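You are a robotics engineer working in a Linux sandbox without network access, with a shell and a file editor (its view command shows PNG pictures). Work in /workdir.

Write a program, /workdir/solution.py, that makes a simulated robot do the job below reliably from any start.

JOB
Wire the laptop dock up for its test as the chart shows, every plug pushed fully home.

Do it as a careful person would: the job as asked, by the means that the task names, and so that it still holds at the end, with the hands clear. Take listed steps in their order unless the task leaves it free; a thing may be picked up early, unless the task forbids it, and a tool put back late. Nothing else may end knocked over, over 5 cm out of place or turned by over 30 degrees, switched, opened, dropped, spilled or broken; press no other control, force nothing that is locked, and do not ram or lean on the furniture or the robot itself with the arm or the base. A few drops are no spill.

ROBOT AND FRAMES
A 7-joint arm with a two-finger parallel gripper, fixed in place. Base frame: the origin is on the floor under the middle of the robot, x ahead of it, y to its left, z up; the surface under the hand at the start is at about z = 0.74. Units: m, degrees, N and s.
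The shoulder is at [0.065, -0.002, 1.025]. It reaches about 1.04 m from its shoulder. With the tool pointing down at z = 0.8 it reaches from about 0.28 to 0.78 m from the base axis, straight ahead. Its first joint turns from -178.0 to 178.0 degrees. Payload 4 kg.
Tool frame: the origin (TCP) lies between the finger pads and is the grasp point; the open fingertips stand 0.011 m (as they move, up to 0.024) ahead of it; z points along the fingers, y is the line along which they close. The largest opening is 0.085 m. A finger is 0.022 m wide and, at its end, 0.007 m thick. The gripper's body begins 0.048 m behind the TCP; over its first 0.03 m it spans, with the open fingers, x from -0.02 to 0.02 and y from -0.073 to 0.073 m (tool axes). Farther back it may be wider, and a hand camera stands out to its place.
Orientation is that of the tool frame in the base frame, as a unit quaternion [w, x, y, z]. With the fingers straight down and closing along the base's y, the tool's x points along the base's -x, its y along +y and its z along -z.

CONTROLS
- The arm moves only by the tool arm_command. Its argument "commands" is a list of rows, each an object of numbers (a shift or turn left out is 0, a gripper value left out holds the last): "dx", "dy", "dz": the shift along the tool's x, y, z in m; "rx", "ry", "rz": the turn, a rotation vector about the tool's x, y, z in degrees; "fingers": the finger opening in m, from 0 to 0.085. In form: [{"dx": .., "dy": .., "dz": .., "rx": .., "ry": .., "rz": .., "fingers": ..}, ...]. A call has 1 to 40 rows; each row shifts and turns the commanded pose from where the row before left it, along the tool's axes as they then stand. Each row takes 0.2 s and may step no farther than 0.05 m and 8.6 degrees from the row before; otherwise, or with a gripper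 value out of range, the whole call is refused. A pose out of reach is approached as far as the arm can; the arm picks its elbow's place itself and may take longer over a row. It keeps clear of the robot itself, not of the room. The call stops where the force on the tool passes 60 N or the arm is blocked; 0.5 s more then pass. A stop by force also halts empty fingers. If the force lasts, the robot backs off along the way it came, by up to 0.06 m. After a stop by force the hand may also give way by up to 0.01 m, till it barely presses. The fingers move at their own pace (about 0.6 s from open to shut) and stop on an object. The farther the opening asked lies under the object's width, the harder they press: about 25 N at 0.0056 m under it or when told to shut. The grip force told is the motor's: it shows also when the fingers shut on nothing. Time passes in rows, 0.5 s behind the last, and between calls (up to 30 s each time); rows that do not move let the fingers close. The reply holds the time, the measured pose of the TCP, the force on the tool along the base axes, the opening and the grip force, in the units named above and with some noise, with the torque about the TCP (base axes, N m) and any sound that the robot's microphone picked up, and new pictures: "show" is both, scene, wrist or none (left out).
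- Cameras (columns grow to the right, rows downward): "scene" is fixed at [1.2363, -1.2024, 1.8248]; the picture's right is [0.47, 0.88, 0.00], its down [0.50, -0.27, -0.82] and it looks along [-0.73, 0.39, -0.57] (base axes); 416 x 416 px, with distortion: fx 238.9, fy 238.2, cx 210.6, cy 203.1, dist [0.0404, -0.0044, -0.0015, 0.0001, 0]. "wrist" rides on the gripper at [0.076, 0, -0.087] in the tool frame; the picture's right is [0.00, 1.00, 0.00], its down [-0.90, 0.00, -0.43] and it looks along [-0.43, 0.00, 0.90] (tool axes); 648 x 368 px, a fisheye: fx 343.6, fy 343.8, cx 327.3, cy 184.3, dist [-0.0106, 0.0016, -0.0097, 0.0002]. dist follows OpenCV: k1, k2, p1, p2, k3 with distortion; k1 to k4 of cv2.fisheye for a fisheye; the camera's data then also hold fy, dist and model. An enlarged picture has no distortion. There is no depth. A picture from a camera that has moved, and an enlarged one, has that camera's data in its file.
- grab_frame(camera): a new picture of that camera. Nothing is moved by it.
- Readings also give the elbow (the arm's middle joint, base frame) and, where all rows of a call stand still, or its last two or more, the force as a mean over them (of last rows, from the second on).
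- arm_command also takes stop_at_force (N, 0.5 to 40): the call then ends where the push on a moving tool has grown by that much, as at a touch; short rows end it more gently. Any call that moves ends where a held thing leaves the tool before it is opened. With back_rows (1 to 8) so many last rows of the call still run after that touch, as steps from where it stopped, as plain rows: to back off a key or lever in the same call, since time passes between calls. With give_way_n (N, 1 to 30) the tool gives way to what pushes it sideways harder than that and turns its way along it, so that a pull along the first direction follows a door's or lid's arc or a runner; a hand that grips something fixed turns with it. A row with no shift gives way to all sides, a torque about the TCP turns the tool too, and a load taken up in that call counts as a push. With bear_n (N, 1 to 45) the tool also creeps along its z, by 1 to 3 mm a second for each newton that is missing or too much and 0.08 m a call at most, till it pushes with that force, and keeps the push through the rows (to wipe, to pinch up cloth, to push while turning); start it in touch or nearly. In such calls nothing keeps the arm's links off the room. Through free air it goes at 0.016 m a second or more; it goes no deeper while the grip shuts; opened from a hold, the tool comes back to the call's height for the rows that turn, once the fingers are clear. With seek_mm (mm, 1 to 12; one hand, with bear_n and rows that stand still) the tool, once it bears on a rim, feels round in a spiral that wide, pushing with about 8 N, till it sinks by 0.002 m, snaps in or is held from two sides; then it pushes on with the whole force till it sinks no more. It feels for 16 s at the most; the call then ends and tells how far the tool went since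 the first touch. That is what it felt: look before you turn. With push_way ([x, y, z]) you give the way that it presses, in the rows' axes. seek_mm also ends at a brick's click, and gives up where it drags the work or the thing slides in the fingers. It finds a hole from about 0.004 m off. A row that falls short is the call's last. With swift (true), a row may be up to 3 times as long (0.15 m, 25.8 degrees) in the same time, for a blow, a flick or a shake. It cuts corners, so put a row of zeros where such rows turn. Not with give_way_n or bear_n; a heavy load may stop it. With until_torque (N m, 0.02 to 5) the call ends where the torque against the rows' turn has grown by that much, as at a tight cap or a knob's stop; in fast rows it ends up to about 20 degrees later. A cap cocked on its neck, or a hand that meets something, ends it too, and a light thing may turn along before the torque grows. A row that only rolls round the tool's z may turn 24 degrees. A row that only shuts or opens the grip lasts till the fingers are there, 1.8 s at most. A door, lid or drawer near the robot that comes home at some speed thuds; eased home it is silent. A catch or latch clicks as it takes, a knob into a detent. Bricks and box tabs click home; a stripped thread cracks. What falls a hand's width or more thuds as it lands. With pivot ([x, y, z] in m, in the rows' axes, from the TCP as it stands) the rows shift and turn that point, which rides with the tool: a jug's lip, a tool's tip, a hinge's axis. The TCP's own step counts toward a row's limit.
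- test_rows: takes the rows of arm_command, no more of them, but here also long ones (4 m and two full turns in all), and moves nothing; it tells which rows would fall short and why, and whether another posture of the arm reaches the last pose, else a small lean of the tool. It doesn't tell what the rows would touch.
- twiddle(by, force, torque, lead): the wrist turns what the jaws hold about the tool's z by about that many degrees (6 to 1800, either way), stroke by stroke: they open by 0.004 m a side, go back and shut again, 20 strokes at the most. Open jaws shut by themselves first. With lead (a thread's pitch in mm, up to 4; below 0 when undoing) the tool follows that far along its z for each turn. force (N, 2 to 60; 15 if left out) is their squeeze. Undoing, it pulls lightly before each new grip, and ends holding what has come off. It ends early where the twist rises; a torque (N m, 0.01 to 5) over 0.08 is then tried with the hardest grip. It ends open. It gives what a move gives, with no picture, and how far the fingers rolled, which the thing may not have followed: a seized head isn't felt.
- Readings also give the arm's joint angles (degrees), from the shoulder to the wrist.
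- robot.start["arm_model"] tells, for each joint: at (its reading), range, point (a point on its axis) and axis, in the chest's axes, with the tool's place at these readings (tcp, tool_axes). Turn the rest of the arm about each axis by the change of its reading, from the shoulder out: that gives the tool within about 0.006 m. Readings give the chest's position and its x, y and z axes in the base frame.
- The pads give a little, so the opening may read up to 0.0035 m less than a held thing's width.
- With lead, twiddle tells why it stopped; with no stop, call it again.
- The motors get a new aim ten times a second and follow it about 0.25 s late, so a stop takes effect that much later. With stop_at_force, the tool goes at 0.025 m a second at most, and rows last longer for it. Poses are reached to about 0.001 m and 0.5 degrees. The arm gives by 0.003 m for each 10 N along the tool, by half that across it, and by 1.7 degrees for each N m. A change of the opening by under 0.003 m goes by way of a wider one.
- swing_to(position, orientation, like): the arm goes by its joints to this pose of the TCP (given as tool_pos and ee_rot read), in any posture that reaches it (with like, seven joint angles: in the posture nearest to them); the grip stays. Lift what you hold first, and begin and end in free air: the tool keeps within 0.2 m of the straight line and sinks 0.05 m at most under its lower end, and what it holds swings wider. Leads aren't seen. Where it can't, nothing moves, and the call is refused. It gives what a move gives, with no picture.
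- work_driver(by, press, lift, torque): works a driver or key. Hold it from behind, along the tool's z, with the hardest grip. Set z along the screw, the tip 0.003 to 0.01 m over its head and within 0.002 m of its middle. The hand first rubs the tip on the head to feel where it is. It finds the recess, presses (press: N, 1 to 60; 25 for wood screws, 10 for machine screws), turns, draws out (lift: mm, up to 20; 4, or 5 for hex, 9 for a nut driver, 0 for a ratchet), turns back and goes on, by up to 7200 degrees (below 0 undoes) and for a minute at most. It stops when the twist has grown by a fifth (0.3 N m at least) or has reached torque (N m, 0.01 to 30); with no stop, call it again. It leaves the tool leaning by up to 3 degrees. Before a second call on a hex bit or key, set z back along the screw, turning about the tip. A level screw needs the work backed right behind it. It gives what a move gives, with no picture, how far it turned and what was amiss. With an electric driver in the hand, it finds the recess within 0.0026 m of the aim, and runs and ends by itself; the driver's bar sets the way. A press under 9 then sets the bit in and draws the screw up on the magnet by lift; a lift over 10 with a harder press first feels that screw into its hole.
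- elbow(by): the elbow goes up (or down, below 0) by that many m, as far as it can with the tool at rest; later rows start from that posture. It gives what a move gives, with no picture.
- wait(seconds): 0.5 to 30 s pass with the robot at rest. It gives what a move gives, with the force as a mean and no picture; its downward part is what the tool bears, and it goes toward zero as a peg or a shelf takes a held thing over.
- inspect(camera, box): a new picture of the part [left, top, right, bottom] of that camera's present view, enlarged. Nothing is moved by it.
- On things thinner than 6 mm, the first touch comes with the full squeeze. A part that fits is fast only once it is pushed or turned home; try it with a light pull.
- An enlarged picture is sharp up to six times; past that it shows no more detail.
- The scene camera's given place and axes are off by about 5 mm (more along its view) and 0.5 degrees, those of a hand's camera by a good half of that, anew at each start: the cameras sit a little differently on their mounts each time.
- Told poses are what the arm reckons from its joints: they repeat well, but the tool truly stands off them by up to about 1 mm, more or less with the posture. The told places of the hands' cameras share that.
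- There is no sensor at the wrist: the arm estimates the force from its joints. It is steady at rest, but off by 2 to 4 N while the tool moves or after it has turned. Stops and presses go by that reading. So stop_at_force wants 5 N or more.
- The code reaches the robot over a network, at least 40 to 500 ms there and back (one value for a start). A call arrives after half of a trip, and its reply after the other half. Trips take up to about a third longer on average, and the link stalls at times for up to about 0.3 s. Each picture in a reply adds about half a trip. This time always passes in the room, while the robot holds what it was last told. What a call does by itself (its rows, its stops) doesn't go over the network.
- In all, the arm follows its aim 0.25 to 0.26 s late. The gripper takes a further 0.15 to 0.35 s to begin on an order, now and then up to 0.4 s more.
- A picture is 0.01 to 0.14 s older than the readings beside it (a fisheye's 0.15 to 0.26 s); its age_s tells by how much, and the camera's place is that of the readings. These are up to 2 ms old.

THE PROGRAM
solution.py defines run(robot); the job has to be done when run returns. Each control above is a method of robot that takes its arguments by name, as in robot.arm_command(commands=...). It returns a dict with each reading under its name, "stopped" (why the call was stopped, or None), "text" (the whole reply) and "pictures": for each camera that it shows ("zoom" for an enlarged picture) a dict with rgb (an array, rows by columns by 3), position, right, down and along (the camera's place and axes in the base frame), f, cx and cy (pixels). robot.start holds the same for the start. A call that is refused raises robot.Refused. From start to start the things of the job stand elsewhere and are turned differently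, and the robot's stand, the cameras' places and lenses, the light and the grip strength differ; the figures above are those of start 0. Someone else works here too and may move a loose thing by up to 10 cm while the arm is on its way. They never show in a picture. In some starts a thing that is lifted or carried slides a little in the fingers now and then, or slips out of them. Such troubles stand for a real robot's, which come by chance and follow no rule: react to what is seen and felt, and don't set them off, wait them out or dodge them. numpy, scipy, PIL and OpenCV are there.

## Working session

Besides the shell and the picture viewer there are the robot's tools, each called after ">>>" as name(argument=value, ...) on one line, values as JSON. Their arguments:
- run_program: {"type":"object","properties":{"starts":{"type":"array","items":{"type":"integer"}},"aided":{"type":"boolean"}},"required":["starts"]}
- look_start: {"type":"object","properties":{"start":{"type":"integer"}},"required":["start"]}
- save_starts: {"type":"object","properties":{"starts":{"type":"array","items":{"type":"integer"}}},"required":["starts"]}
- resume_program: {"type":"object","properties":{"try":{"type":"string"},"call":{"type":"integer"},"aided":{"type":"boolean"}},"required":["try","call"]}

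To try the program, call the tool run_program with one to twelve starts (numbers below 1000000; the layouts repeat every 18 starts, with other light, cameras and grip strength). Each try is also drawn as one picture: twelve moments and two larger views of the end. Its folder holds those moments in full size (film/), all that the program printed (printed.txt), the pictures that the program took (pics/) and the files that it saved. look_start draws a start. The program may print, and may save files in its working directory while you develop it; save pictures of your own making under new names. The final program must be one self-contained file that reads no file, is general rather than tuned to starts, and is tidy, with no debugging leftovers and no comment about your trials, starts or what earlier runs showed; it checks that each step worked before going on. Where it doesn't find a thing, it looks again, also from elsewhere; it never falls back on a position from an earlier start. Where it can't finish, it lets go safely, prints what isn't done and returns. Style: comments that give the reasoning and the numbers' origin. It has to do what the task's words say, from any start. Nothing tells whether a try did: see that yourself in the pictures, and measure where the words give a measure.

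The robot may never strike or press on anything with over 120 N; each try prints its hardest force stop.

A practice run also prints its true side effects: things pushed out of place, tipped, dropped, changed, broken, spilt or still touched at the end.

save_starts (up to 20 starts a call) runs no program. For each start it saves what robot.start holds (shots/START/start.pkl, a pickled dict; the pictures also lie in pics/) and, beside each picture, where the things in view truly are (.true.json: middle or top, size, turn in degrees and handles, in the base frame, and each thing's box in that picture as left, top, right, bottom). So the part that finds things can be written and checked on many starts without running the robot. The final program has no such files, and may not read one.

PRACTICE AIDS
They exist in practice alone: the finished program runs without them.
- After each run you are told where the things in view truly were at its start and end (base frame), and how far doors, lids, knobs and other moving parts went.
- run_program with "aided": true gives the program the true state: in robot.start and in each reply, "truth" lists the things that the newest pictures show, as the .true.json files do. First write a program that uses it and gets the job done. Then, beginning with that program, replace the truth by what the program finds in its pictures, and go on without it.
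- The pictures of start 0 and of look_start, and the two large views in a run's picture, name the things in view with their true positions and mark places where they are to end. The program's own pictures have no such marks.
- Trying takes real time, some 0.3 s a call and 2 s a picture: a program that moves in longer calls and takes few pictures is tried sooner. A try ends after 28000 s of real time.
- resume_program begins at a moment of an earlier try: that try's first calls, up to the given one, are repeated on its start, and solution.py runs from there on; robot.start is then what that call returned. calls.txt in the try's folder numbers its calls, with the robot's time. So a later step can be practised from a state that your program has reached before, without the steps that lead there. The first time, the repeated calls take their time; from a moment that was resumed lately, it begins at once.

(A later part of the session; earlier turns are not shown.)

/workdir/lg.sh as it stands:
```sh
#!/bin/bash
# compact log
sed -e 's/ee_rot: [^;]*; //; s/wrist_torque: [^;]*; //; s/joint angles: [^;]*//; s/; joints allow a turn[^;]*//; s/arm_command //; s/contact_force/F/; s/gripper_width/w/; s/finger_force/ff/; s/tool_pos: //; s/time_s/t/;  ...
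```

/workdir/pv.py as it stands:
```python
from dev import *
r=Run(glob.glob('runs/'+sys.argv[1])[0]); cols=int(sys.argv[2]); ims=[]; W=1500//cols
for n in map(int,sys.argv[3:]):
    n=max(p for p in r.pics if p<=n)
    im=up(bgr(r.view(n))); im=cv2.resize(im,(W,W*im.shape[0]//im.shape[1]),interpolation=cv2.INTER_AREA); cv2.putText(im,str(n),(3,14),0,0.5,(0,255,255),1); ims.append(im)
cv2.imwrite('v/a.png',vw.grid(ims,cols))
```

>>> run_program(starts=[0,1,2,3,4,5,6,7,8,9,11,13], aided=true)

```text
start 0: the program ran to its end; ended at 800 s after 366 calls; force stops 0; side effects: none; picture: runs/018_start0/film.png
truly, at the start (base frame, m): yellow network lead middle [0.117, 0.416, 0.743]; yellow network plug middle [0.079, 0.484, 0.746], turned 1.0 degrees; yellow network plug middle [0.154, 0.485, 0.746], turned 1.0 degrees; black video lead middle [0.056, 0.356, 0.736]; black video plug middle [-0.059, 0.484, 0.745], turned -11.0 degrees; black video plug middle [0.213, 0.43, 0.746], turned -12.0 degrees; blue data lead middle [0.419, 0.469, 0.743]; blue data plug middle [0.348, 0.511, 0.745], turned 25.0 degrees; blue data plug middle [0.432, 0.55, 0.745], turned 25.0 degrees; red power lead middle [0.308, 0.383, 0.742]; red power plug middle [0.218, 0.539, 0.745], turned -25.0 degrees; red power plug middle [0.485, 0.417, 0.745], turned -24.0 degrees; blue port board middle [-0.332, 0.447, 0.758], turned 0.0 degrees; charging board middle [-0.332, 0.531, 0.76], turned 0.0 degrees; pink parts rest middle [-0.38, 0.483, 0.747], turned 0.0 degrees; laptop ram board middle [-0.412, 0.445, 0.756], turned 0.0 degrees
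truly, at the end (base frame, m): yellow network lead middle [0.108, 0.512, 0.775]; yellow network plug middle [0.071, 0.58, 0.782], turned 0.0 degrees; yellow network plug middle [0.146, 0.58, 0.782], turned 0.0 degrees; black video lead middle [0.051, 0.475, 0.756]; black video plug middle [-0.085, 0.575, 0.782], turned 0.0 degrees; black video plug middle [0.192, 0.575, 0.782], turned 0.0 degrees; blue data lead middle [0.331, 0.507, 0.776]; blue data plug middle [0.284, 0.575, 0.782], turned 0.0 degrees; blue data plug middle [0.377, 0.575, 0.781], turned 0.0 degrees; red power lead middle [0.381, 0.475, 0.755]; red power plug middle [0.238, 0.575, 0.782], turned 0.0 degrees; red power plug middle [0.531, 0.575, 0.781], turned 0.0 degrees; wiring chart middle [0.177, 0.779, 0.915], turned 2.0 degrees
[fault] dock NET ('front',)
dock NET: the plug has slipped out of the fingers.
[fault] dock POWER ('throw', 0.005, 0.016, -68, -28)
dock POWER: the plug has slipped out of the fingers.
[fault] monitor VIDEO ('throw', 0.053, 0.022, 56, -39)
monitor VIDEO: the plug has slipped out of the fingers.
[fault] supply 19 V ('grip', 0.002, 0.0, 9)
dock VIDEO: the arm fell short (stopped in row 3: the held thing left the tool; the commanded pose is now the measured one).
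All eight plugs are home.

start 1: the program ran to its end; ended at 1313 s after 630 calls; force stops 0; side effects: none; picture: runs/018_start1/film.png
truly, at the start (base frame, m): yellow network lead middle [0.187, 0.4, 0.743]; yellow network plug middle [0.242, 0.455, 0.746], turned -74.0 degrees; yellow network plug middle [0.263, 0.383, 0.746], turned -74.0 degrees; black video lead middle [0.159, 0.366, 0.742]; black video plug middle [0.142, 0.538, 0.745], turned -47.0 degrees; black video plug middle [0.329, 0.334, 0.745], turned -47.0 degrees; blue data lead middle [0.403, 0.17, 0.743]; blue data plug middle [0.424, 0.25, 0.745], turned -49.0 degrees; blue data plug middle [0.485, 0.179, 0.745], turned -49.0 degrees; red power lead middle [0.336, 0.129, 0.742]; red power plug middle [0.373, 0.305, 0.745], turned -66.0 degrees; red power plug middle [0.491, 0.037, 0.745], turned -66.0 degrees; wiring chart middle [0.559, 0.489, 0.915], turned -46.0 degrees
truly, at the end (base frame, m): yellow network lead middle [0.262, 0.391, 0.776]; yellow network plug middle [0.283, 0.466, 0.782], turned -45.0 degrees; yellow network plug middle [0.336, 0.413, 0.782], turned -45.0 degrees; black video lead middle [0.198, 0.401, 0.756]; black video plug middle [0.17, 0.573, 0.782], turned -45.0 degrees; black video plug middle [0.365, 0.376, 0.782], turned -45.0 degrees; blue data lead middle [0.416, 0.23, 0.776]; blue data plug middle [0.431, 0.311, 0.782], turned -44.0 degrees; blue data plug middle [0.496, 0.246, 0.782], turned -45.0 degrees; red power lead middle [0.432, 0.196, 0.75]; red power plug middle [0.392, 0.339, 0.748], turned -20.0 degrees; red power plug middle [0.605, 0.137, 0.782], turned -46.0 degrees; wiring chart middle [0.559, 0.489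, 0.915], turned -46.0 degrees
[fault] dock NET ('front',)
dock NET: the plug has slipped out of the fingers.
[fault] disk DATA ('pull', 0.005)
disk DATA: the fingers did not shut on the plug alone.
[fault] monitor VIDEO ('throw', -0.04, -0.018, -61, -20)
monitor VIDEO: the plug has slipped out of the fingers.
[fault] supply 19 V ('throw', -0.002, 0.026, -62, 48)
supply 19 V: the plug has slipped out of the fingers.
[fault] dock POWER ('throw', 0.021, -0.003, -27, 32)
dock POWER: the plug has slipped out of the fingers.
[fault] dock VIDEO ('throw', 0.053, 0.025, 65, 39)
dock VIDEO: the plug has slipped out of the fingers.
[fault] switch 2 ('throw', 0.045, -0.013, -40, 48)
switch 2: the plug has slipped out of the fingers.
dock POWER: the plug sits badly in the fingers.
dock POWER: the fingers did not shut on the plug alone.
dock POWER: the plug sits badly in the fingers.
dock POWER: the plug sits badly in the fingers.
dock POWER: the fingers did not shut on the plug alone.
dock POWER: the plug sits badly in the fingers.
dock POWER: the plug sits badly in the fingers.
dock POWER: the plug has slipped out of the fingers.
dock POWER: the fingers did not shut on the plug alone.
dock POWER: the plug sits badly in the fingers.
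dock POWER: the fingers did not shut on the plug alone.
dock POWER: the plug sits badly in the fingers.
dock POWER: the plug sits badly in the fingers.
dock POWER: the fingers did not shut on the plug alone.
dock POWER: the plug sits badly in the fingers.
dock POWER: the plug sits badly in the fingers.
dock POWER: the plug has slipped out of the fingers.
Not done: dock POWER

start 2: the program ran to its end; ended at 689 s after 327 calls; force stops 0; side effects: none; picture: runs/018_start2/film.png
truly, at the start (base frame, m): yellow network lead middle [0.294, 0.401, 0.743]; yellow network plug middle [0.303, 0.478, 0.746], turned -35.0 degrees; yellow network plug middle [0.364, 0.435, 0.746], turned -35.0 degrees; black video lead middle [0.248, 0.403, 0.742]; black video plug middle [0.409, 0.341, 0.745], turned -58.0 degrees; blue data lead middle [0.507, 0.187, 0.743]; blue data plug middle [0.511, 0.27, 0.745], turned -37.0 degrees; blue data plug middle [0.585, 0.214, 0.745], turned -37.0 degrees; red power lead middle [0.484, 0.099, 0.739]; red power plug middle [0.417, 0.266, 0.745], turned -33.0 degrees; red power plug middle [0.664, 0.108, 0.745], turned -33.0 degrees; blue banded hard disk middle [0.718, -0.049, 0.796], turned -45.0 degrees; red banded hard disk middle [0.747, -0.078, 0.796], turned -45.0 degrees; grooved wall middle [0.698, -0.172, 0.771], turned -45.0 degrees; grooved wall middle [0.654, -0.216, 0.771], turned -45.0 degrees; yellow banded hard disk middle [0.777, -0.108, 0.796], turned -45.0 degrees
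truly, at the end (base frame, m): yellow network lead middle [0.372, 0.424, 0.768]; yellow network plug middle [0.39, 0.5, 0.782], turned -42.0 degrees; yellow network plug middle [0.442, 0.448, 0.781], turned -45.0 degrees; black video lead middle [0.303, 0.438, 0.756]; black video plug middle [0.276, 0.608, 0.782], turned -45.0 degrees; black video plug middle [0.471, 0.412, 0.782], turned -45.0 degrees; blue data lead middle [0.521, 0.266, 0.777]; blue data plug middle [0.537, 0.347, 0.782], turned -45.0 degrees; blue data plug middle [0.603, 0.281, 0.782], turned -45.0 degrees; red power lead middle [0.535, 0.204, 0.757]; red power plug middle [0.504, 0.38, 0.782], turned -45.0 degrees; red power plug middle [0.712, 0.173, 0.782], turned -45.0 degrees; wiring chart middle [0.626, 0.527, 0.915], turned -47.0 degrees
[fault] dock NET ('front',)
dock NET: the plug has slipped out of the fingers.
[fault] dock DATA ('lift',)
dock DATA: the plug has slipped out of the fingers.
[fault] dock VIDEO ('throw', -0.038, 0.046, -42, 26)
dock VIDEO: the plug has slipped out of the fingers.
[fault] disk DATA ('front',)
disk DATA: the plug has slipped out of the fingers.
[fault] supply 19 V ('throw', 0.003, 0.032, -55, 25)
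supply 19 V: the plug has slipped out of the fingers.
All eight plugs are home.

start 3: the program ran to its end; ended at 637 s after 346 calls; force stops 0; side effects: none; picture: runs/018_start3/film.png
truly, at the start (base frame, m): yellow network lead middle [0.329, 0.3, 0.747]; yellow network plug middle [0.326, 0.382, 0.746], turned -27.0 degrees; yellow network plug middle [0.407, 0.33, 0.749], turned -43.0 degrees; black video lead middle [0.28, 0.303, 0.742]; black video plug middle [0.224, 0.468, 0.745], turned -32.0 degrees; black video plug middle [0.453, 0.316, 0.745], turned -36.0 degrees; blue data lead middle [0.459, 0.119, 0.746]; blue data plug middle [0.465, 0.201, 0.745], turned -38.0 degrees; blue data plug middle [0.537, 0.146, 0.745], turned -37.0 degrees; red power lead middle [0.51, 0.095, 0.742]; red power plug middle [0.484, 0.274, 0.745], turned -46.0 degrees; wiring chart middle [0.689, 0.464, 0.915], turned -45.0 degrees
truly, at the end (base frame, m): yellow network lead middle [0.368, 0.356, 0.78]; yellow network plug middle [0.39, 0.431, 0.782], turned -45.0 degrees; yellow network plug middle [0.443, 0.378, 0.782], turned -45.0 degrees; black video lead middle [0.302, 0.367, 0.756]; black video plug middle [0.276, 0.537, 0.782], turned -45.0 degrees; black video plug middle [0.472, 0.342, 0.782], turned -45.0 degrees; blue data lead middle [0.522, 0.195, 0.777]; blue data plug middle [0.537, 0.276, 0.782], turned -45.0 degrees; blue data plug middle [0.603, 0.21, 0.782], turned -45.0 degrees; red power lead middle [0.534, 0.134, 0.758]; red power plug middle [0.504, 0.309, 0.782], turned -45.0 degrees; red power plug middle [0.712, 0.102, 0.782], turned -45.0 degrees; wiring chart middle [0.689, 0.464, 0.915], turned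 -45.0 degrees
[fault] monitor VIDEO ('grip', -0.001, 0.001, -5)
[fault] dock DATA ('pull', 0.002)
[fault] disk DATA ('front',)
disk DATA: the plug has slipped out of the fingers.
[fault] supply 19 V ('pull', 0.005)
supply 19 V: the fingers did not shut on the plug alone.
[fault] dock POWER ('throw', -0.042, 0.025, 70, -34)
dock POWER: the plug has slipped out of the fingers.
supply 19 V: the plug sits badly in the fingers.
supply 19 V: the plug sits badly in the fingers.
All eight plugs are home.

start 4: the program ran to its end; ended at 620 s after 297 calls; force stops 0; side effects: none; picture: runs/018_start4/film.png
truly, at the start (base frame, m): yellow network lead middle [0.332, 0.401, 0.743]; yellow network plug middle [0.348, 0.477, 0.746], turned -40.0 degrees; yellow network plug middle [0.405, 0.429, 0.746], turned -40.0 degrees; black video lead middle [0.23, 0.373, 0.742]; black video plug middle [0.253, 0.544, 0.745], turned -61.0 degrees; black video plug middle [0.387, 0.302, 0.745], turned -60.0 degrees; blue data lead middle [0.429, 0.184, 0.743]; blue data plug middle [0.433, 0.267, 0.745], turned -37.0 degrees; blue data plug middle [0.507, 0.211, 0.745], turned -37.0 degrees; red power lead middle [0.391, 0.17, 0.731]; red power plug middle [0.374, 0.347, 0.746], turned -50.0 degrees; red power plug middle [0.564, 0.124, 0.746], turned -48.0 degrees; blue banded hard disk middle [0.718, -0.049, 0.796], turned -45.0 degrees; red banded hard disk middle [0.747, -0.078, 0.796], turned -45.0 degrees; grooved wall middle [0.698, -0.172, 0.771], turned -45.0 degrees; yellow banded hard disk middle [0.777, -0.108, 0.796], turned -45.0 degrees
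truly, at the end (base frame, m): yellow network lead middle [0.368, 0.427, 0.774]; yellow network plug middle [0.389, 0.501, 0.781], turned -45.0 degrees; yellow network plug middle [0.443, 0.448, 0.782], turned -45.0 degrees; black video lead middle [0.302, 0.438, 0.756]; black video plug middle [0.276, 0.608, 0.782], turned -45.0 degrees; black video plug middle [0.472, 0.412, 0.782], turned -45.0 degrees; blue data lead middle [0.522, 0.266, 0.777]; blue data plug middle [0.537, 0.347, 0.782], turned -45.0 degrees; blue data plug middle [0.603, 0.281, 0.782], turned -45.0 degrees; red power lead middle [0.534, 0.204, 0.757]; red power plug middle [0.504, 0.38, 0.782], turned -45.0 degrees; red power plug middle [0.712, 0.173, 0.782], turned -45.0 degrees; wiring chart middle [0.708, 0.475, 0.915], turned -37.0 degrees
[fault] dock NET ('throw', 0.011, 0.036, -6, -8)
dock NET: the plug has slipped out of the fingers.
[fault] dock DATA ('front',)
dock DATA: the plug has slipped out of the fingers.
[fault] switch 2 ('grip', -0.009, 0.001, 10)
[fault] dock VIDEO ('lift',)
dock VIDEO: the plug has slipped out of the fingers.
[fault] monitor VIDEO ('throw', -0.042, 0.038, -29, -5)
monitor VIDEO: the plug has slipped out of the fingers.
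All eight plugs are home.

start 5: the program ran to its end; ended at 982 s after 409 calls; force stops 0; side effects: none; picture: runs/018_start5/film.png
truly, at the start (base frame, m): yellow network lead middle [0.124, 0.473, 0.743]; yellow network plug middle [0.087, 0.541, 0.746], turned -1.0 degrees; yellow network plug middle [0.162, 0.541, 0.746], turned -1.0 degrees; black video lead middle [0.032, 0.378, 0.742]; black video plug middle [-0.074, 0.515, 0.745], turned -15.0 degrees; black video plug middle [0.193, 0.441, 0.745], turned -15.0 degrees; blue data lead middle [0.291, 0.38, 0.746]; blue data plug middle [0.257, 0.456, 0.746], turned -10.0 degrees; blue data plug middle [0.349, 0.439, 0.746], turned -9.0 degrees; red power lead middle [0.369, 0.407, 0.742]; red power plug middle [0.238, 0.531, 0.745], turned -8.0 degrees; red power plug middle [0.528, 0.491, 0.745], turned -8.0 degrees; wiring chart middle [0.173, 0.783, 0.915], turned -6.0 degrees
truly, at the end (base frame, m): yellow network lead middle [0.109, 0.512, 0.776]; yellow network plug middle [0.071, 0.58, 0.782], turned 0.0 degrees; yellow network plug middle [0.146, 0.58, 0.782], turned 0.0 degrees; black video lead middle [0.053, 0.474, 0.757]; black video plug middle [-0.085, 0.575, 0.782], turned 0.0 degrees; black video plug middle [0.192, 0.575, 0.782], turned 0.0 degrees; blue data lead middle [0.331, 0.507, 0.777]; blue data plug middle [0.284, 0.575, 0.782], turned 0.0 degrees; blue data plug middle [0.377, 0.575, 0.782], turned 0.0 degrees; red power lead middle [0.385, 0.472, 0.757]; red power plug middle [0.238, 0.575, 0.782], turned 0.0 degrees; red power plug middle [0.531, 0.575, 0.782], turned 0.0 degrees; wiring chart middle [0.173, 0.783, 0.915], turned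 -6.0 degrees
[fault] switch 2 ('throw', 0.028, 0.008, -29, -10)
switch 2: the plug has slipped out of the fingers.
[fault] dock DATA ('throw', 0.059, 0.047, 18, 0)
dock DATA: the plug has slipped out of the fingers.
[fault] disk DATA ('throw', -0.027, 0.033, 51, -14)
disk DATA: the plug has slipped out of the fingers.
[fault] dock POWER ('front',)
dock POWER: the plug has slipped out of the fingers.
All eight plugs are home.

start 6: the program ran to its end; ended at 801 s after 374 calls; force stops 0; side effects: none; picture: runs/018_start6/film.png
truly, at the start (base frame, m): yellow network lead middle [0.373, 0.429, 0.743]; yellow network plug middle [0.397, 0.503, 0.746], turned -47.0 degrees; yellow network plug middle [0.448, 0.448, 0.746], turned -47.0 degrees; black video lead middle [0.314, 0.426, 0.742]; black video plug middle [0.278, 0.595, 0.745], turned -41.0 degrees; black video plug middle [0.486, 0.413, 0.745], turned -41.0 degrees; blue data lead middle [0.549, 0.266, 0.743]; blue data plug middle [0.56, 0.348, 0.745], turned -41.0 degrees; blue data plug middle [0.629, 0.287, 0.745], turned -41.0 degrees; red power lead middle [0.501, 0.147, 0.738]; red power plug middle [0.409, 0.302, 0.745], turned -24.0 degrees; red power plug middle [0.676, 0.183, 0.745], turned -24.0 degrees; blue port board middle [0.046, 0.728, 0.758], turned -45.0 degrees; charging board middle [0.105, 0.787, 0.76], turned -45.0 degrees; laptop ram board middle [-0.012, 0.783, 0.756], turned -45.0 degrees; pink parts rest middle [0.037, 0.787, 0.747], turned -45.0 degrees
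truly, at the end (base frame, m): yellow network lead middle [0.403, 0.462, 0.776]; yellow network plug middle [0.425, 0.537, 0.782], turned -45.0 degrees; yellow network plug middle [0.478, 0.484, 0.782], turned -45.0 degrees; black video lead middle [0.338, 0.474, 0.757]; black video plug middle [0.311, 0.644, 0.782], turned -45.0 degrees; black video plug middle [0.507, 0.448, 0.782], turned -45.0 degrees; blue data lead middle [0.557, 0.301, 0.778]; blue data plug middle [0.572, 0.383, 0.782], turned -45.0 degrees; blue data plug middle [0.638, 0.317, 0.782], turned -45.0 degrees; red power lead middle [0.57, 0.239, 0.757]; red power plug middle [0.54, 0.415, 0.782], turned -45.0 degrees; red power plug middle [0.747, 0.208, 0.782], turned -45.0 degrees; wiring chart middle [0.712, 0.568, 0.915], turned -49.0 degrees
[fault] dock NET ('front',)
dock NET: the plug has slipped out of the fingers.
[fault] dock DATA ('front',)
dock DATA: the plug has slipped out of the fingers.
[fault] dock VIDEO ('front',)
dock VIDEO: the plug has slipped out of the fingers.
[fault] monitor VIDEO ('lift',)
monitor VIDEO: the plug has slipped out of the fingers.
[fault] disk DATA ('front',)
disk DATA: the plug has slipped out of the fingers.
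[fault] supply 19 V ('front',)
supply 19 V: the plug has slipped out of the fingers.
[fault] dock POWER ('lift',)
dock POWER: the plug has slipped out of the fingers.
[fault] switch 2 ('throw', 0.032, 0.025, -29, 45)
switch 2: the plug has slipped out of the fingers.
All eight plugs are home.

start 7: the program ran to its end; ended at 629 s after 324 calls; force stops 0; side effects: none; picture: runs/018_start7/film.png
truly, at the start (base frame, m): yellow network lead middle [0.368, 0.337, 0.743]; yellow network plug middle [0.367, 0.415, 0.746], turned -28.0 degrees; yellow network plug middle [0.434, 0.38, 0.746], turned -28.0 degrees; black video lead middle [0.27, 0.358, 0.742]; black video plug middle [0.284, 0.53, 0.745], turned -58.0 degrees; black video plug middle [0.431, 0.295, 0.745], turned -58.0 degrees; blue data lead middle [0.535, 0.156, 0.743]; blue data plug middle [0.534, 0.238, 0.745], turned -33.0 degrees; blue data plug middle [0.612, 0.187, 0.745], turned -33.0 degrees; red power lead middle [0.543, 0.131, 0.742]; red power plug middle [0.534, 0.311, 0.745], turned -52.0 degrees; red power plug middle [0.716, 0.082, 0.745], turned -52.0 degrees; blue banded hard disk middle [0.753, -0.084, 0.796], turned -45.0 degrees; grooved wall middle [0.689, -0.251, 0.771], turned -45.0 degrees; red banded hard disk middle [0.783, -0.114, 0.796], turned -45.0 degrees; grooved wall middle [0.733, -0.207, 0.771], turned -45.0 degrees
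truly, at the end (base frame, m): yellow network lead middle [0.403, 0.391, 0.776]; yellow network plug middle [0.425, 0.466, 0.782], turned -45.0 degrees; yellow network plug middle [0.478, 0.413, 0.782], turned -45.0 degrees; black video lead middle [0.337, 0.404, 0.756]; black video plug middle [0.311, 0.573, 0.782], turned -45.0 degrees; black video plug middle [0.507, 0.377, 0.782], turned -45.0 degrees; blue data lead middle [0.557, 0.231, 0.778]; blue data plug middle [0.572, 0.312, 0.782], turned -45.0 degrees; blue data plug middle [0.638, 0.246, 0.782], turned -45.0 degrees; red power lead middle [0.571, 0.168, 0.757]; red power plug middle [0.54, 0.345, 0.782], turned -45.0 degrees; red power plug middle [0.747, 0.137, 0.782], turned -45.0 degrees; wiring chart middle [0.665, 0.503, 0.915], turned -47.0 degrees
[fault] dock VIDEO ('pull', 0.007)
[fault] monitor VIDEO ('front',)
monitor VIDEO: the plug has slipped out of the fingers.
[fault] dock DATA ('lift',)
dock DATA: the plug has slipped out of the fingers.
[fault] dock POWER ('lift',)
dock POWER: the plug has slipped out of the fingers.
All eight plugs are home.

start 8: the program ran to its end; ended at 775 s after 332 calls; force stops 0; side effects: none; picture: runs/018_start8/film.png
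truly, at the start (base frame, m): yellow network lead middle [0.44, 0.321, 0.743]; yellow network plug middle [0.443, 0.399, 0.746], turned -31.0 degrees; yellow network plug middle [0.508, 0.36, 0.746], turned -31.0 degrees; black video lead middle [0.375, 0.346, 0.742]; black video plug middle [0.334, 0.514, 0.745], turned -40.0 degrees; black video plug middle [0.548, 0.337, 0.745], turned -40.0 degrees; blue data lead middle [0.614, 0.194, 0.743]; blue data plug middle [0.627, 0.276, 0.745], turned -44.0 degrees; blue data plug middle [0.695, 0.211, 0.745], turned -44.0 degrees; red power lead middle [0.551, 0.108, 0.74]; red power plug middle [0.564, 0.287, 0.745], turned -59.0 degrees; red power plug middle [0.716, 0.037, 0.745], turned -59.0 degrees
truly, at the end (base frame, m): yellow network lead middle [0.474, 0.391, 0.776]; yellow network plug middle [0.496, 0.466, 0.782], turned -45.0 degrees; yellow network plug middle [0.549, 0.413, 0.782], turned -45.0 degrees; black video lead middle [0.408, 0.404, 0.756]; black video plug middle [0.382, 0.573, 0.782], turned -45.0 degrees; black video plug middle [0.578, 0.377, 0.782], turned -45.0 degrees; blue data lead middle [0.628, 0.231, 0.777]; blue data plug middle [0.643, 0.312, 0.782], turned -45.0 degrees; blue data plug middle [0.709, 0.246, 0.782], turned -45.0 degrees; red power lead middle [0.641, 0.169, 0.757]; red power plug middle [0.61, 0.345, 0.782], turned -45.0 degrees; red power plug middle [0.818, 0.137, 0.782], turned -45.0 degrees; wiring chart middle [0.731, 0.554, 0.915], turned -45.0 degrees
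[fault] dock NET ('front',)
dock NET: the plug has slipped out of the fingers.
[fault] disk DATA ('lift',)
disk DATA: the plug has slipped out of the fingers.
[fault] monitor VIDEO ('front',)
monitor VIDEO: the plug has slipped out of the fingers.
[fault] dock VIDEO ('front',)
dock VIDEO: the plug has slipped out of the fingers.
[fault] supply 19 V ('front',)
supply 19 V: the plug has slipped out of the fingers.
All eight plugs are home.

start 9: the program ran to its end; ended at 738 s after 370 calls; force stops 0; side effects: none; picture: runs/018_start9/film.png
truly, at the start (base frame, m): yellow network lead middle [0.345, 0.272, 0.744]; yellow network plug middle [0.358, 0.344, 0.747], turned -42.0 degrees; yellow network plug middle [0.421, 0.305, 0.746], turned -42.0 degrees; black video lead middle [0.306, 0.295, 0.744]; black video plug middle [0.278, 0.465, 0.745], turned -44.0 degrees; black video plug middle [0.475, 0.27, 0.745], turned -44.0 degrees; blue data lead middle [0.5, 0.125, 0.743]; blue data plug middle [0.582, 0.113, 0.745], turned -64.0 degrees; red power lead middle [0.514, 0.028, 0.742]; red power plug middle [0.457, 0.199, 0.745], turned -36.0 degrees; charging board middle [0.105, 0.646, 0.76], turned -45.0 degrees; blue port board middle [0.046, 0.586, 0.758], turned -45.0 degrees; wiring chart middle [0.711, 0.405, 0.915], turned -51.0 degrees
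truly, at the end (base frame, m): yellow network lead middle [0.408, 0.321, 0.765]; yellow network plug middle [0.425, 0.395, 0.782], turned -45.0 degrees; yellow network plug middle [0.478, 0.342, 0.782], turned -45.0 degrees; black video lead middle [0.347, 0.348, 0.758]; black video plug middle [0.311, 0.502, 0.782], turned -45.0 degrees; black video plug middle [0.507, 0.306, 0.781], turned -45.0 degrees; blue data lead middle [0.557, 0.16, 0.777]; blue data plug middle [0.572, 0.241, 0.782], turned -45.0 degrees; blue data plug middle [0.638, 0.175, 0.782], turned -45.0 degrees; red power lead middle [0.571, 0.097, 0.757]; red power plug middle [0.54, 0.274, 0.782], turned -45.0 degrees; red power plug middle [0.747, 0.067, 0.782], turned -45.0 degrees; wiring chart middle [0.711, 0.405, 0.915], turned -51.0 degrees
[fault] dock NET ('throw', -0.007, 0.022, -39, 19)
dock NET: the plug has slipped out of the fingers.
[fault] dock DATA ('throw', -0.037, -0.027, -5, -12)
dock DATA: the plug has slipped out of the fingers.
[fault] dock VIDEO ('grip', -0.01, 0.001, -7)
[fault] switch 2 ('throw', -0.003, -0.012, -62, -37)
switch 2: the plug has slipped out of the fingers.
[fault] monitor VIDEO ('throw', 0.04, -0.0, -65, 11)
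monitor VIDEO: the plug has slipped out of the fingers.
[fault] disk DATA ('front',)
disk DATA: the plug has slipped out of the fingers.
[fault] dock POWER ('front',)
dock POWER: the plug has slipped out of the fingers.
[fault] supply 19 V ('front',)
supply 19 V: the plug has slipped out of the fingers.
All eight plugs are home.

start 11: the program ran to its end; ended at 701 s after 310 calls; force stops 0; side effects: none; picture: runs/018_start11/film.png
truly, at the start (base frame, m): yellow network lead middle [0.263, 0.251, 0.745]; yellow network plug middle [0.292, 0.323, 0.746], turned -51.0 degrees; yellow network plug middle [0.34, 0.265, 0.747], turned -52.0 degrees; black video lead middle [0.237, 0.311, 0.743]; black video plug middle [0.209, 0.482, 0.745], turned -44.0 degrees; black video plug middle [0.408, 0.289, 0.745], turned -44.0 degrees; blue data lead middle [0.431, 0.074, 0.743]; blue data plug middle [0.416, 0.154, 0.745], turned -25.0 degrees; blue data plug middle [0.5, 0.119, 0.745], turned -23.0 degrees; red power lead middle [0.442, 0.046, 0.742]; red power plug middle [0.44, 0.226, 0.745], turned -50.0 degrees; red power plug middle [0.613, -0.009, 0.745], turned -54.0 degrees; blue banded hard disk middle [0.682, -0.155, 0.796], turned -45.0 degrees; red banded hard disk middle [0.712, -0.185, 0.796], turned -45.0 degrees; grooved wall middle [0.619, -0.322, 0.771], turned -45.0 degrees; grooved wall middle [0.663, -0.278, 0.771], turned -45.0 degrees
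truly, at the end (base frame, m): yellow network lead middle [0.333, 0.321, 0.774]; yellow network plug middle [0.354, 0.395, 0.782], turned -45.0 degrees; yellow network plug middle [0.407, 0.342, 0.782], turned -45.0 degrees; black video lead middle [0.273, 0.347, 0.768]; black video plug middle [0.24, 0.502, 0.782], turned -45.0 degrees; black video plug middle [0.436, 0.306, 0.782], turned -45.0 degrees; blue data lead middle [0.486, 0.163, 0.769]; blue data plug middle [0.499, 0.241, 0.78], turned -49.0 degrees; blue data plug middle [0.567, 0.175, 0.782], turned -45.0 degrees; red power lead middle [0.5, 0.097, 0.757]; red power plug middle [0.469, 0.274, 0.782], turned -45.0 degrees; red power plug middle [0.676, 0.067, 0.782], turned -45.0 degrees; wiring chart middle [0.643, 0.417, 0.915], turned -43.0 degrees
[fault] dock DATA ('lift',)
dock DATA: the plug has slipped out of the fingers.
[fault] monitor VIDEO ('throw', 0.047, -0.03, -55, 7)
monitor VIDEO: the plug has slipped out of the fingers.
[fault] disk DATA ('throw', -0.043, 0.018, 9, 46)
disk DATA: the plug has slipped out of the fingers.
[fault] supply 19 V ('throw', 0.057, 0.0, 65, 41)
supply 19 V: the plug has slipped out of the fingers.
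[fault] dock POWER ('throw', 0.016, 0.041, -17, -7)
dock POWER: the plug has slipped out of the fingers.
All eight plugs are home.

start 13: the program ran to its end; ended at 720 s after 364 calls; force stops 0; side effects: none; picture: runs/018_start13/film.png
truly, at the start (base frame, m): yellow network lead middle [0.326, 0.402, 0.743]; yellow network plug middle [0.355, 0.474, 0.746], turned -50.0 degrees; yellow network plug middle [0.403, 0.417, 0.746], turned -50.0 degrees; black video lead middle [0.214, 0.403, 0.742]; black video plug middle [0.235, 0.574, 0.745], turned -60.0 degrees; black video plug middle [0.372, 0.333, 0.745], turned -60.0 degrees; blue data lead middle [0.501, 0.213, 0.743]; blue data plug middle [0.507, 0.295, 0.745], turned -39.0 degrees; blue data plug middle [0.58, 0.237, 0.745], turned -39.0 degrees; red power lead middle [0.488, 0.15, 0.742]; red power plug middle [0.448, 0.325, 0.745], turned -42.0 degrees; red power plug middle [0.667, 0.13, 0.745], turned -42.0 degrees
truly, at the end (base frame, m): yellow network lead middle [0.368, 0.427, 0.775]; yellow network plug middle [0.39, 0.501, 0.782], turned -45.0 degrees; yellow network plug middle [0.443, 0.448, 0.782], turned -45.0 degrees; black video lead middle [0.302, 0.438, 0.757]; black video plug middle [0.276, 0.608, 0.782], turned -45.0 degrees; black video plug middle [0.472, 0.412, 0.782], turned -45.0 degrees; blue data lead middle [0.522, 0.266, 0.777]; blue data plug middle [0.537, 0.347, 0.782], turned -45.0 degrees; blue data plug middle [0.603, 0.281, 0.782], turned -45.0 degrees; red power lead middle [0.536, 0.203, 0.756]; red power plug middle [0.504, 0.38, 0.782], turned -45.0 degrees; red power plug middle [0.712, 0.173, 0.782], turned -45.0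 degrees; wiring chart middle [0.647, 0.557, 0.915], turned -46.0 degrees
[fault] dock NET ('throw', 0.058, 0.01, -12, -18)
dock NET: the plug has slipped out of the fingers.
[fault] dock DATA ('throw', -0.003, -0.02, 17, -6)
dock DATA: the plug has slipped out of the fingers.
[fault] monitor VIDEO ('front',)
monitor VIDEO: the plug has slipped out of the fingers.
[fault] disk DATA ('lift',)
disk DATA: the plug has slipped out of the fingers.
[fault] supply 19 V ('throw', -0.041, 0.049, -29, 11)
supply 19 V: the plug has slipped out of the fingers.
[fault] dock POWER ('pull', 0.006)
All eight plugs are home.
```

```bash
cd /workdir && grep -E "seat dock DATA|heard|TROUBLE|FAULT" runs/018_start11/log.txt | sed 's/::.*heard/heard/' | cut -c1-110; echo; grep -E "seat switch|heard|TROUBLE|FAULT" runs/018_start2/log.txt | sed 's/::.*heard/heard/' | cut -c1-110
```

```text
# [36] FAULT dock DATA ('lift',)
# [40] TROUBLE dock DATA the plug has slipped out of the fingers
# [44] seat dock DATA [-0.0015  3.4282  0.0091] 0.0 0.2105
60 arm_command rows=11 {'stop_at_force': 30} heard: snap
81 arm_command rows=11 {'stop_at_force': 30} heard: snap
# [96] FAULT monitor VIDEO ('throw', 0.047, -0.03, -55, 7)
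# [102] TROUBLE monitor VIDEO the plug has slipped out of the fingers
122 arm_command rows=8 {'stop_at_force': 30} heard: snap
143 arm_command rows=8 {'stop_at_force': 30} heard: snap
# [148] seat dock DATA [ 0.113   0.4947 -0.2769] 1.0 1.0
# [156] FAULT disk DATA ('throw', -0.043, 0.018, 9, 46)
# [162] TROUBLE disk DATA the plug has slipped out of the fingers
# [179] FAULT supply 19 V ('throw', 0.057, 0.0, 65, 41)
# [185] TROUBLE supply 19 V the plug has slipped out of the fingers
203 arm_command rows=8 {'stop_at_force': 30} heard: snap
222 arm_command rows=8 {'stop_at_force': 30} heard: snap
246 arm_command rows=8 {'stop_at_force': 30} heard: snap
# [259] FAULT dock POWER ('throw', 0.016, 0.041, -17, -7)
# [265] TROUBLE dock POWER the plug has slipped out of the fingers
283 arm_command rows=8 {'stop_at_force': 30} heard: snap
# [300] seat dock DATA [-0.4885 -1.9146 -0.008 ] 0.7328 1.0

# [35] FAULT dock NET ('front',)
# [37] TROUBLE dock NET the plug has slipped out of the fingers
# [51] FAULT dock DATA ('lift',)
# [55] TROUBLE dock DATA the plug has slipped out of the fingers
75 arm_command rows=10 {'stop_at_force': 30} heard: snap
96 arm_command rows=10 {'stop_at_force': 30} heard: snap
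# [101] seat switch 2 [-0.3838  0.8826 -0.0049] 1.0 1.0
# [111] FAULT dock VIDEO ('throw', -0.038, 0.046, -42, 26)
# [117] TROUBLE dock VIDEO the plug has slipped out of the fingers
137 arm_command rows=8 {'stop_at_force': 30} heard: snap
158 arm_command rows=8 {'stop_at_force': 30} heard: snap
# [175] FAULT disk DATA ('front',)
# [177] TROUBLE disk DATA the plug has slipped out of the fingers
197 arm_command rows=8 {'stop_at_force': 30} heard: snap
# [217] FAULT supply 19 V ('throw', 0.003, 0.032, -55, 25)
# [223] TROUBLE supply 19 V the plug has slipped out of the fingers
250 arm_command rows=8 {'stop_at_force': 30} heard: snap
276 arm_command rows=8 {'stop_at_force': 30} heard: snap
300 arm_command rows=8 {'stop_at_force': 30} heard: snap
# [309] seat switch 2 [ 0.3044 -0.2244 -0.1307] 0.9619 1.0
```

```bash
cd /workdir && ./lg.sh runs/018_start1 200 | awk '/FAULT dock POWER/{f=1} f' | grep -E "close red|TROUBLE dock POWER|hold red" | cut -c1-150 | head -50
```

```text
# [172] TROUBLE dock POWER the plug has slipped out of the fingers
# [290] close red [0.4989 0.0748 0.7455] [ 0.2782 -0.1469  0.0058] [  0.3086  -0.3279 -23.0291] 1.0 1.0
# [297] hold red [ 0.7063 -1.2523  0.9775] [ 0.3227 -0.0019  0.0308] 1.0 1.0
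# [335] close red [0.3869 0.3209 0.7438] [ 0.0288 -0.0535  0.0042] [-0.1402  0.4372 -8.191 ] 1.0 1.0
# [342] hold red [ 0.68   -0.6533  0.5879] [-0.275   0.0031  0.118 ] 0.8333 1.0
# [389] close red [0.3776 0.3488 0.745 ] [ 0.0171 -0.0347  0.0053] [ 13.1023 -27.2627  49.2288] 0.8137 1.0
# [393] TROUBLE dock POWER the plug sits badly in the fingers
# [403] close red [0.3637 0.3226 0.7449] [ 0.0206 -0.0672  0.0051] [  9.3829 -37.0477  25.0984] 1.0 1.0
# [407] TROUBLE dock POWER the fingers did not shut on the plug alone
# [415] close red [0.3634 0.324  0.7447] [ 0.0203 -0.066   0.005 ] [ 10.2527 -36.9268  28.4484] 1.0 1.0
# [419] TROUBLE dock POWER the plug sits badly in the fingers
# [429] close red [0.3579 0.3192 0.7446] [ 0.0193 -0.0735  0.0048] [  9.5989 -36.888   26.5557] 1.0 1.0
# [433] TROUBLE dock POWER the plug sits badly in the fingers
# [443] close red [0.3597 0.3184 0.745 ] [ 0.0208 -0.0729  0.0052] [  9.4024 -37.012   25.34  ] 0.9907 1.0
# [447] TROUBLE dock POWER the fingers did not shut on the plug alone
# [455] close red [0.3619 0.3188 0.7446] [ 0.0227 -0.0709  0.0048] [ 10.0458 -37.248   27.3882] 1.0 1.0
# [459] TROUBLE dock POWER the plug sits badly in the fingers
# [469] close red [0.3586 0.3198 0.7444] [ 0.0199 -0.0723  0.0046] [ 10.3558 -37.173   28.6624] 1.0 1.0
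# [473] TROUBLE dock POWER the plug sits badly in the fingers
# [483] close red [0.36   0.318  0.7445] [ 0.021  -0.0732  0.0046] [  9.079  -36.8079  24.0885] 1.0 1.0
# [490] hold red [ 0.3356  0.3329 -1.3833] [-0.1087 -0.0152  0.0171] 0.1818 0.9118
# [494] TROUBLE dock POWER the plug has slipped out of the fingers
# [508] close red [0.3916 0.3584 0.7451] [ 0.0155 -0.0219  0.0055] [  9.4897 -37.3997  27.4403] 1.0 1.0
# [512] TROUBLE dock POWER the fingers did not shut on the plug alone
# [520] close red [0.3865 0.3654 0.7453] [ 0.0093 -0.019   0.0057] [ 12.9311 -37.3612  36.8827] 0.8835 1.0
# [524] TROUBLE dock POWER the plug sits badly in the fingers
# [534] close red [0.3578 0.3196 0.7449] [ 0.0185 -0.0735  0.005 ] [  9.6663 -38.5454  24.4181] 1.0 1.0
# [538] TROUBLE dock POWER the fingers did not shut on the plug alone
# [546] close red [0.3581 0.3203 0.7445] [ 0.0192 -0.0724  0.0047] [ 10.9475 -38.9496  28.1672] 0.9813 1.0
# [550] TROUBLE dock POWER the plug sits badly in the fingers
# [560] close red [0.3595 0.3191 0.7445] [ 0.0204 -0.0726  0.0047] [ 10.1069 -38.979   25.941 ] 0.9813 1.0
# [564] TROUBLE dock POWER the plug sits badly in the fingers
# [574] close red [0.3605 0.318  0.7448] [ 0.0211 -0.073   0.005 ] [  9.164  -39.0804  22.928 ] 1.0 1.0
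# [578] TROUBLE dock POWER the fingers did not shut on the plug alone
# [586] close red [0.3608 0.3189 0.7442] [ 0.0217 -0.0717  0.0045] [ 10.2645 -39.1825  26.6101] 0.9906 1.0
# [590] TROUBLE dock POWER the plug sits badly in the fingers
# [600] close red [0.3597 0.321  0.7442] [ 0.0196 -0.0709  0.0044] [ 10.6743 -38.8485  27.4689] 0.9813 1.0
# [604] TROUBLE dock POWER the plug sits badly in the fingers
# [614] close red [0.3596 0.3178 0.7444] [ 0.0207 -0.0737  0.0046] [  9.2514 -38.8532  23.4403] 1.0 1.0
# [621] hold red [ 0.3661 -0.1932 -1.2416] [-0.1255 -0.0106 -0.0449] 0.1818 0.8824
# [625] TROUBLE dock POWER the plug has slipped out of the fingers
```

```bash
cd /workdir && ./lg.sh runs/018_start1 200 | awk '/^403 /{f=1} /^409 /{f=0} /^415 /{f=1} /^426 /{f=0} /^483 /{f=1} /^496 /{f=0} f' | cut -c1-190; python3 pv.py 018_start1 3 427 483 490; cp v/a.png v/b.png; python3 pv.py 018_start11 3 148 300 302; python3 -c "
import cv2,numpy as np
a=cv2.imread('v/b.png');b=cv2.imread('v/a.png');cv2.imwrite('v/a.png',np.vstack([a,b]))"
```

```text
403 inspect rows=0 {'camera': 'wrist', 'box': [246, 91, 418, 263]} :: 3.59 times
# [403] close red [0.3637 0.3226 0.7449] [ 0.0206 -0.0672  0.0051] [  9.3829 -37.0477  25.0984] 1.0 1.0
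404 rows=1 {} :: t: 843.6; [0.3556, 0.2982, 0.841]; F: [-0.1, -1.2, 0.2]; w: 0.0239; ff: 0.0; 
# [404] leads [-48. -46. -44. -42.] 0.0 0.0 True
# [404] grip [0.3573 0.3038 0.7714] -0.2682 0.0244 [-0.0165 -0.      0.0257] 4.7255
405 rows=18 {'stop_at_force': 10} :: t: 847.9; [0.357, 0.3038, 0.7711]; F: [1.4, -0.2, -1.2]; mean force: [1.28, 0.0, -1.14]; w: 0.0239; ff: 0.0; 
406 rows=3 {} :: t: 849.6; [0.3579, 0.3045, 0.7767]; F: [-0.6, -0.7, 10.5]; mean force: [-0.18, -0.79, 6.66]; w: 0.0024; ff: 19.4; 
407 rows=3 {} :: t: 852.1; [0.3578, 0.3046, 0.7763]; F: [0.9, 1.1, -1.4]; mean force: [0.85, 1.21, -1.15]; w: 0.0368; ff: 0.0; 
# [407] TROUBLE dock POWER the fingers did not shut on the plug alone
408 rows=3 {} :: t: 853.8; [0.3579, 0.3046, 0.7763]; F: [0.5, 1.2, -1.7]; mean force: [0.67, 1.05, -1.7]; w: 0.0461; ff: 0.1; 
415 inspect rows=0 {'camera': 'wrist', 'box': [244, 93, 418, 267]} :: 3.55 times
# [415] close red [0.3634 0.324  0.7447] [ 0.0203 -0.066   0.005 ] [ 10.2527 -36.9268  28.4484] 1.0 1.0
416 rows=1 {} :: t: 868.7; [0.3527, 0.2868, 0.8366]; F: [1.1, 0.1, -0.5]; w: 0.0244; ff: 0.0; 
# [416] leads [-52. -50. -48. -46. -44.  36.  38.  40.] 0.0 0.0 True
# [416] grip [0.3572 0.3015 0.7689] 1.1358 0.0244 [-0.0161  0.      0.026 ] 12.458
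417 rows=17 {'stop_at_force': 10} :: t: 872.8; [0.3564, 0.3017, 0.769]; F: [-1.6, 2.3, 0.3]; mean force: [-1.94, 2.31, 0.58]; w: 0.0244; ff: 0.0; 
418 rows=3 {} :: t: 874.5; [0.3565, 0.3017, 0.769]; F: [-1.9, 2.0, -0.7]; mean force: [-1.97, 2.11, -0.31]; w: 0.0153; ff: 24.9; 
419 rows=7 {} :: t: 876.6; [0.3539, 0.29, 0.8229]; F: [-1.5, 1.3, 0.1]; w: 0.0153; ff: 24.5; 
# [419] TROUBLE dock POWER the plug sits badly in the fingers
420 rows=8 {} :: t: 879.0; [0.3499, 0.2959, 0.82]; F: [-2.2, 0.0, -0.8]; w: 0.0153; ff: 24.6; 
421 rows=11 {'stop_at_force': 8} :: t: 881.9; [0.3497, 0.2964, 0.7687]; F: [2.1, -1.5, 3.7]; w: 0.0153; ff: 25.1; 
422 rows=3 {} :: t: 884.0; [0.3494, 0.2966, 0.7688]; F: [0.5, -1.0, -0.6]; mean force: [1.36, -0.83, -0.42]; w: 0.0244; ff: 0.2; 
423 rows=5 {} :: t: 885.8; [0.3428, 0.2888, 0.8162]; F: [2.2, 1.7, -0.4]; w: 0.0239; ff: 0.0; 
424 rows=9 {} :: t: 888.3; [0.4092, 0.355, 0.9062]; F: [0.3, 1.8, -0.5]; w: 0.0848; ff: 0.0; 
425 inspect rows=0 {'camera': 'wrist', 'box': [269, 69, 393, 193]} :: 4.97 times
# [425] seat dock POWER [-0.0053  3.9796  0.0071] 0.0 0.1471
483 inspect rows=0 {'camera': 'wrist', 'box': [245, 90, 417, 262]} :: 3.59 times
# [483] close red [0.36   0.318  0.7445] [ 0.021  -0.0732  0.0046] [  9.079  -36.8079  24.0885] 1.0 1.0
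484 rows=1 {} :: t: 1013.2; [0.3508, 0.2932, 0.8412]; F: [-0.9, 1.3, -1.2]; w: 0.0244; ff: 0.0; 
# [484] leads [-48. -46. -44. -42.] 0.0 0.0 True
# [484] grip [0.3532 0.2989 0.7714] -0.5 0.0244 [-0.0165  0.      0.0257] 4.8281
485 rows=18 {'stop_at_force': 10} :: t: 1017.5; [0.353, 0.2986, 0.7706]; F: [0.3, 0.4, 1.6]; mean force: [0.17, 0.02, 1.21]; w: 0.0244; ff: 0.0; 
486 rows=3 {} :: t: 1019.2; [0.3536, 0.2989, 0.7726]; F: [1.2, -0.5, 6.1]; mean force: [0.93, -0.32, 4.77]; w: 0.0116; ff: 24.9; 
487 rows=7 {} :: t: 1021.3; [0.3513, 0.2942, 0.8256]; F: [0.8, 0.0, 2.1]; w: 0.0116; ff: 24.8; 
488 rows=5 {} :: t: 1023.0; [0.3733, 0.3193, 0.8258]; F: [0.4, -2.4, 1.1]; w: 0.0116; ff: 25.0; 
489 rows=5 {} :: t: 1024.7; [0.3749, 0.32, 0.8051]; F: [-1.3, -1.6, 2.9]; mean force: [-1.1, -1.6, 2.87]; w: 0.0116; ff: 24.8; 
490 inspect rows=0 {'camera': 'wrist', 'box': [259, 198, 407, 346]} :: 3.92 times
# [490] hold red [ 0.3356  0.3329 -1.3833] [-0.1087 -0.0152  0.0171] 0.1818 0.9118
# [490] socket [-0.4728 -0.      0.8869]
491 rows=4 {} :: t: 1027.1; [0.3853, 0.3322, 0.8075]; F: [-0.5, -2.2, 1.3]; w: 0.0116; ff: 24.4; 
492 rows=11 {'stop_at_force': 30} :: t: 1028.8; [0.3892, 0.3357, 0.8074]; F: [1.4, 0.2, 0.2]; w: 0.0; ff: 18.7; ; stopped in row 6: the held thing left the tool; the commanded pose is now th
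# [492] push 0.009 [ 0.1744  1.6304 -0.4325] [-0.8472 -1.1323 -0.2   ] 
493 rows=1 {} :: t: 1029.8; [0.3893, 0.3356, 0.8077]; F: [1.6, 0.1, -0.2]; mean force: [1.63, 0.21, -0.1]; w: 0.0; ff: 18.2; 
494 rows=5 {} :: t: 1031.5; [0.3743, 0.3206, 0.8081]; F: [0.0, 0.3, 0.0]; mean force: [-0.12, 0.04, 0.06]; w: 0.0; ff: 18.5; 
# [494] TROUBLE dock POWER the plug has slipped out of the fingers
495 rows=3 {} :: t: 1033.2; [0.3742, 0.3206, 0.808]; F: [0.1, 1.4, -0.6]; mean force: [0.09, 1.08, -0.28]; w: 0.0099; ff: 0.1; 
```

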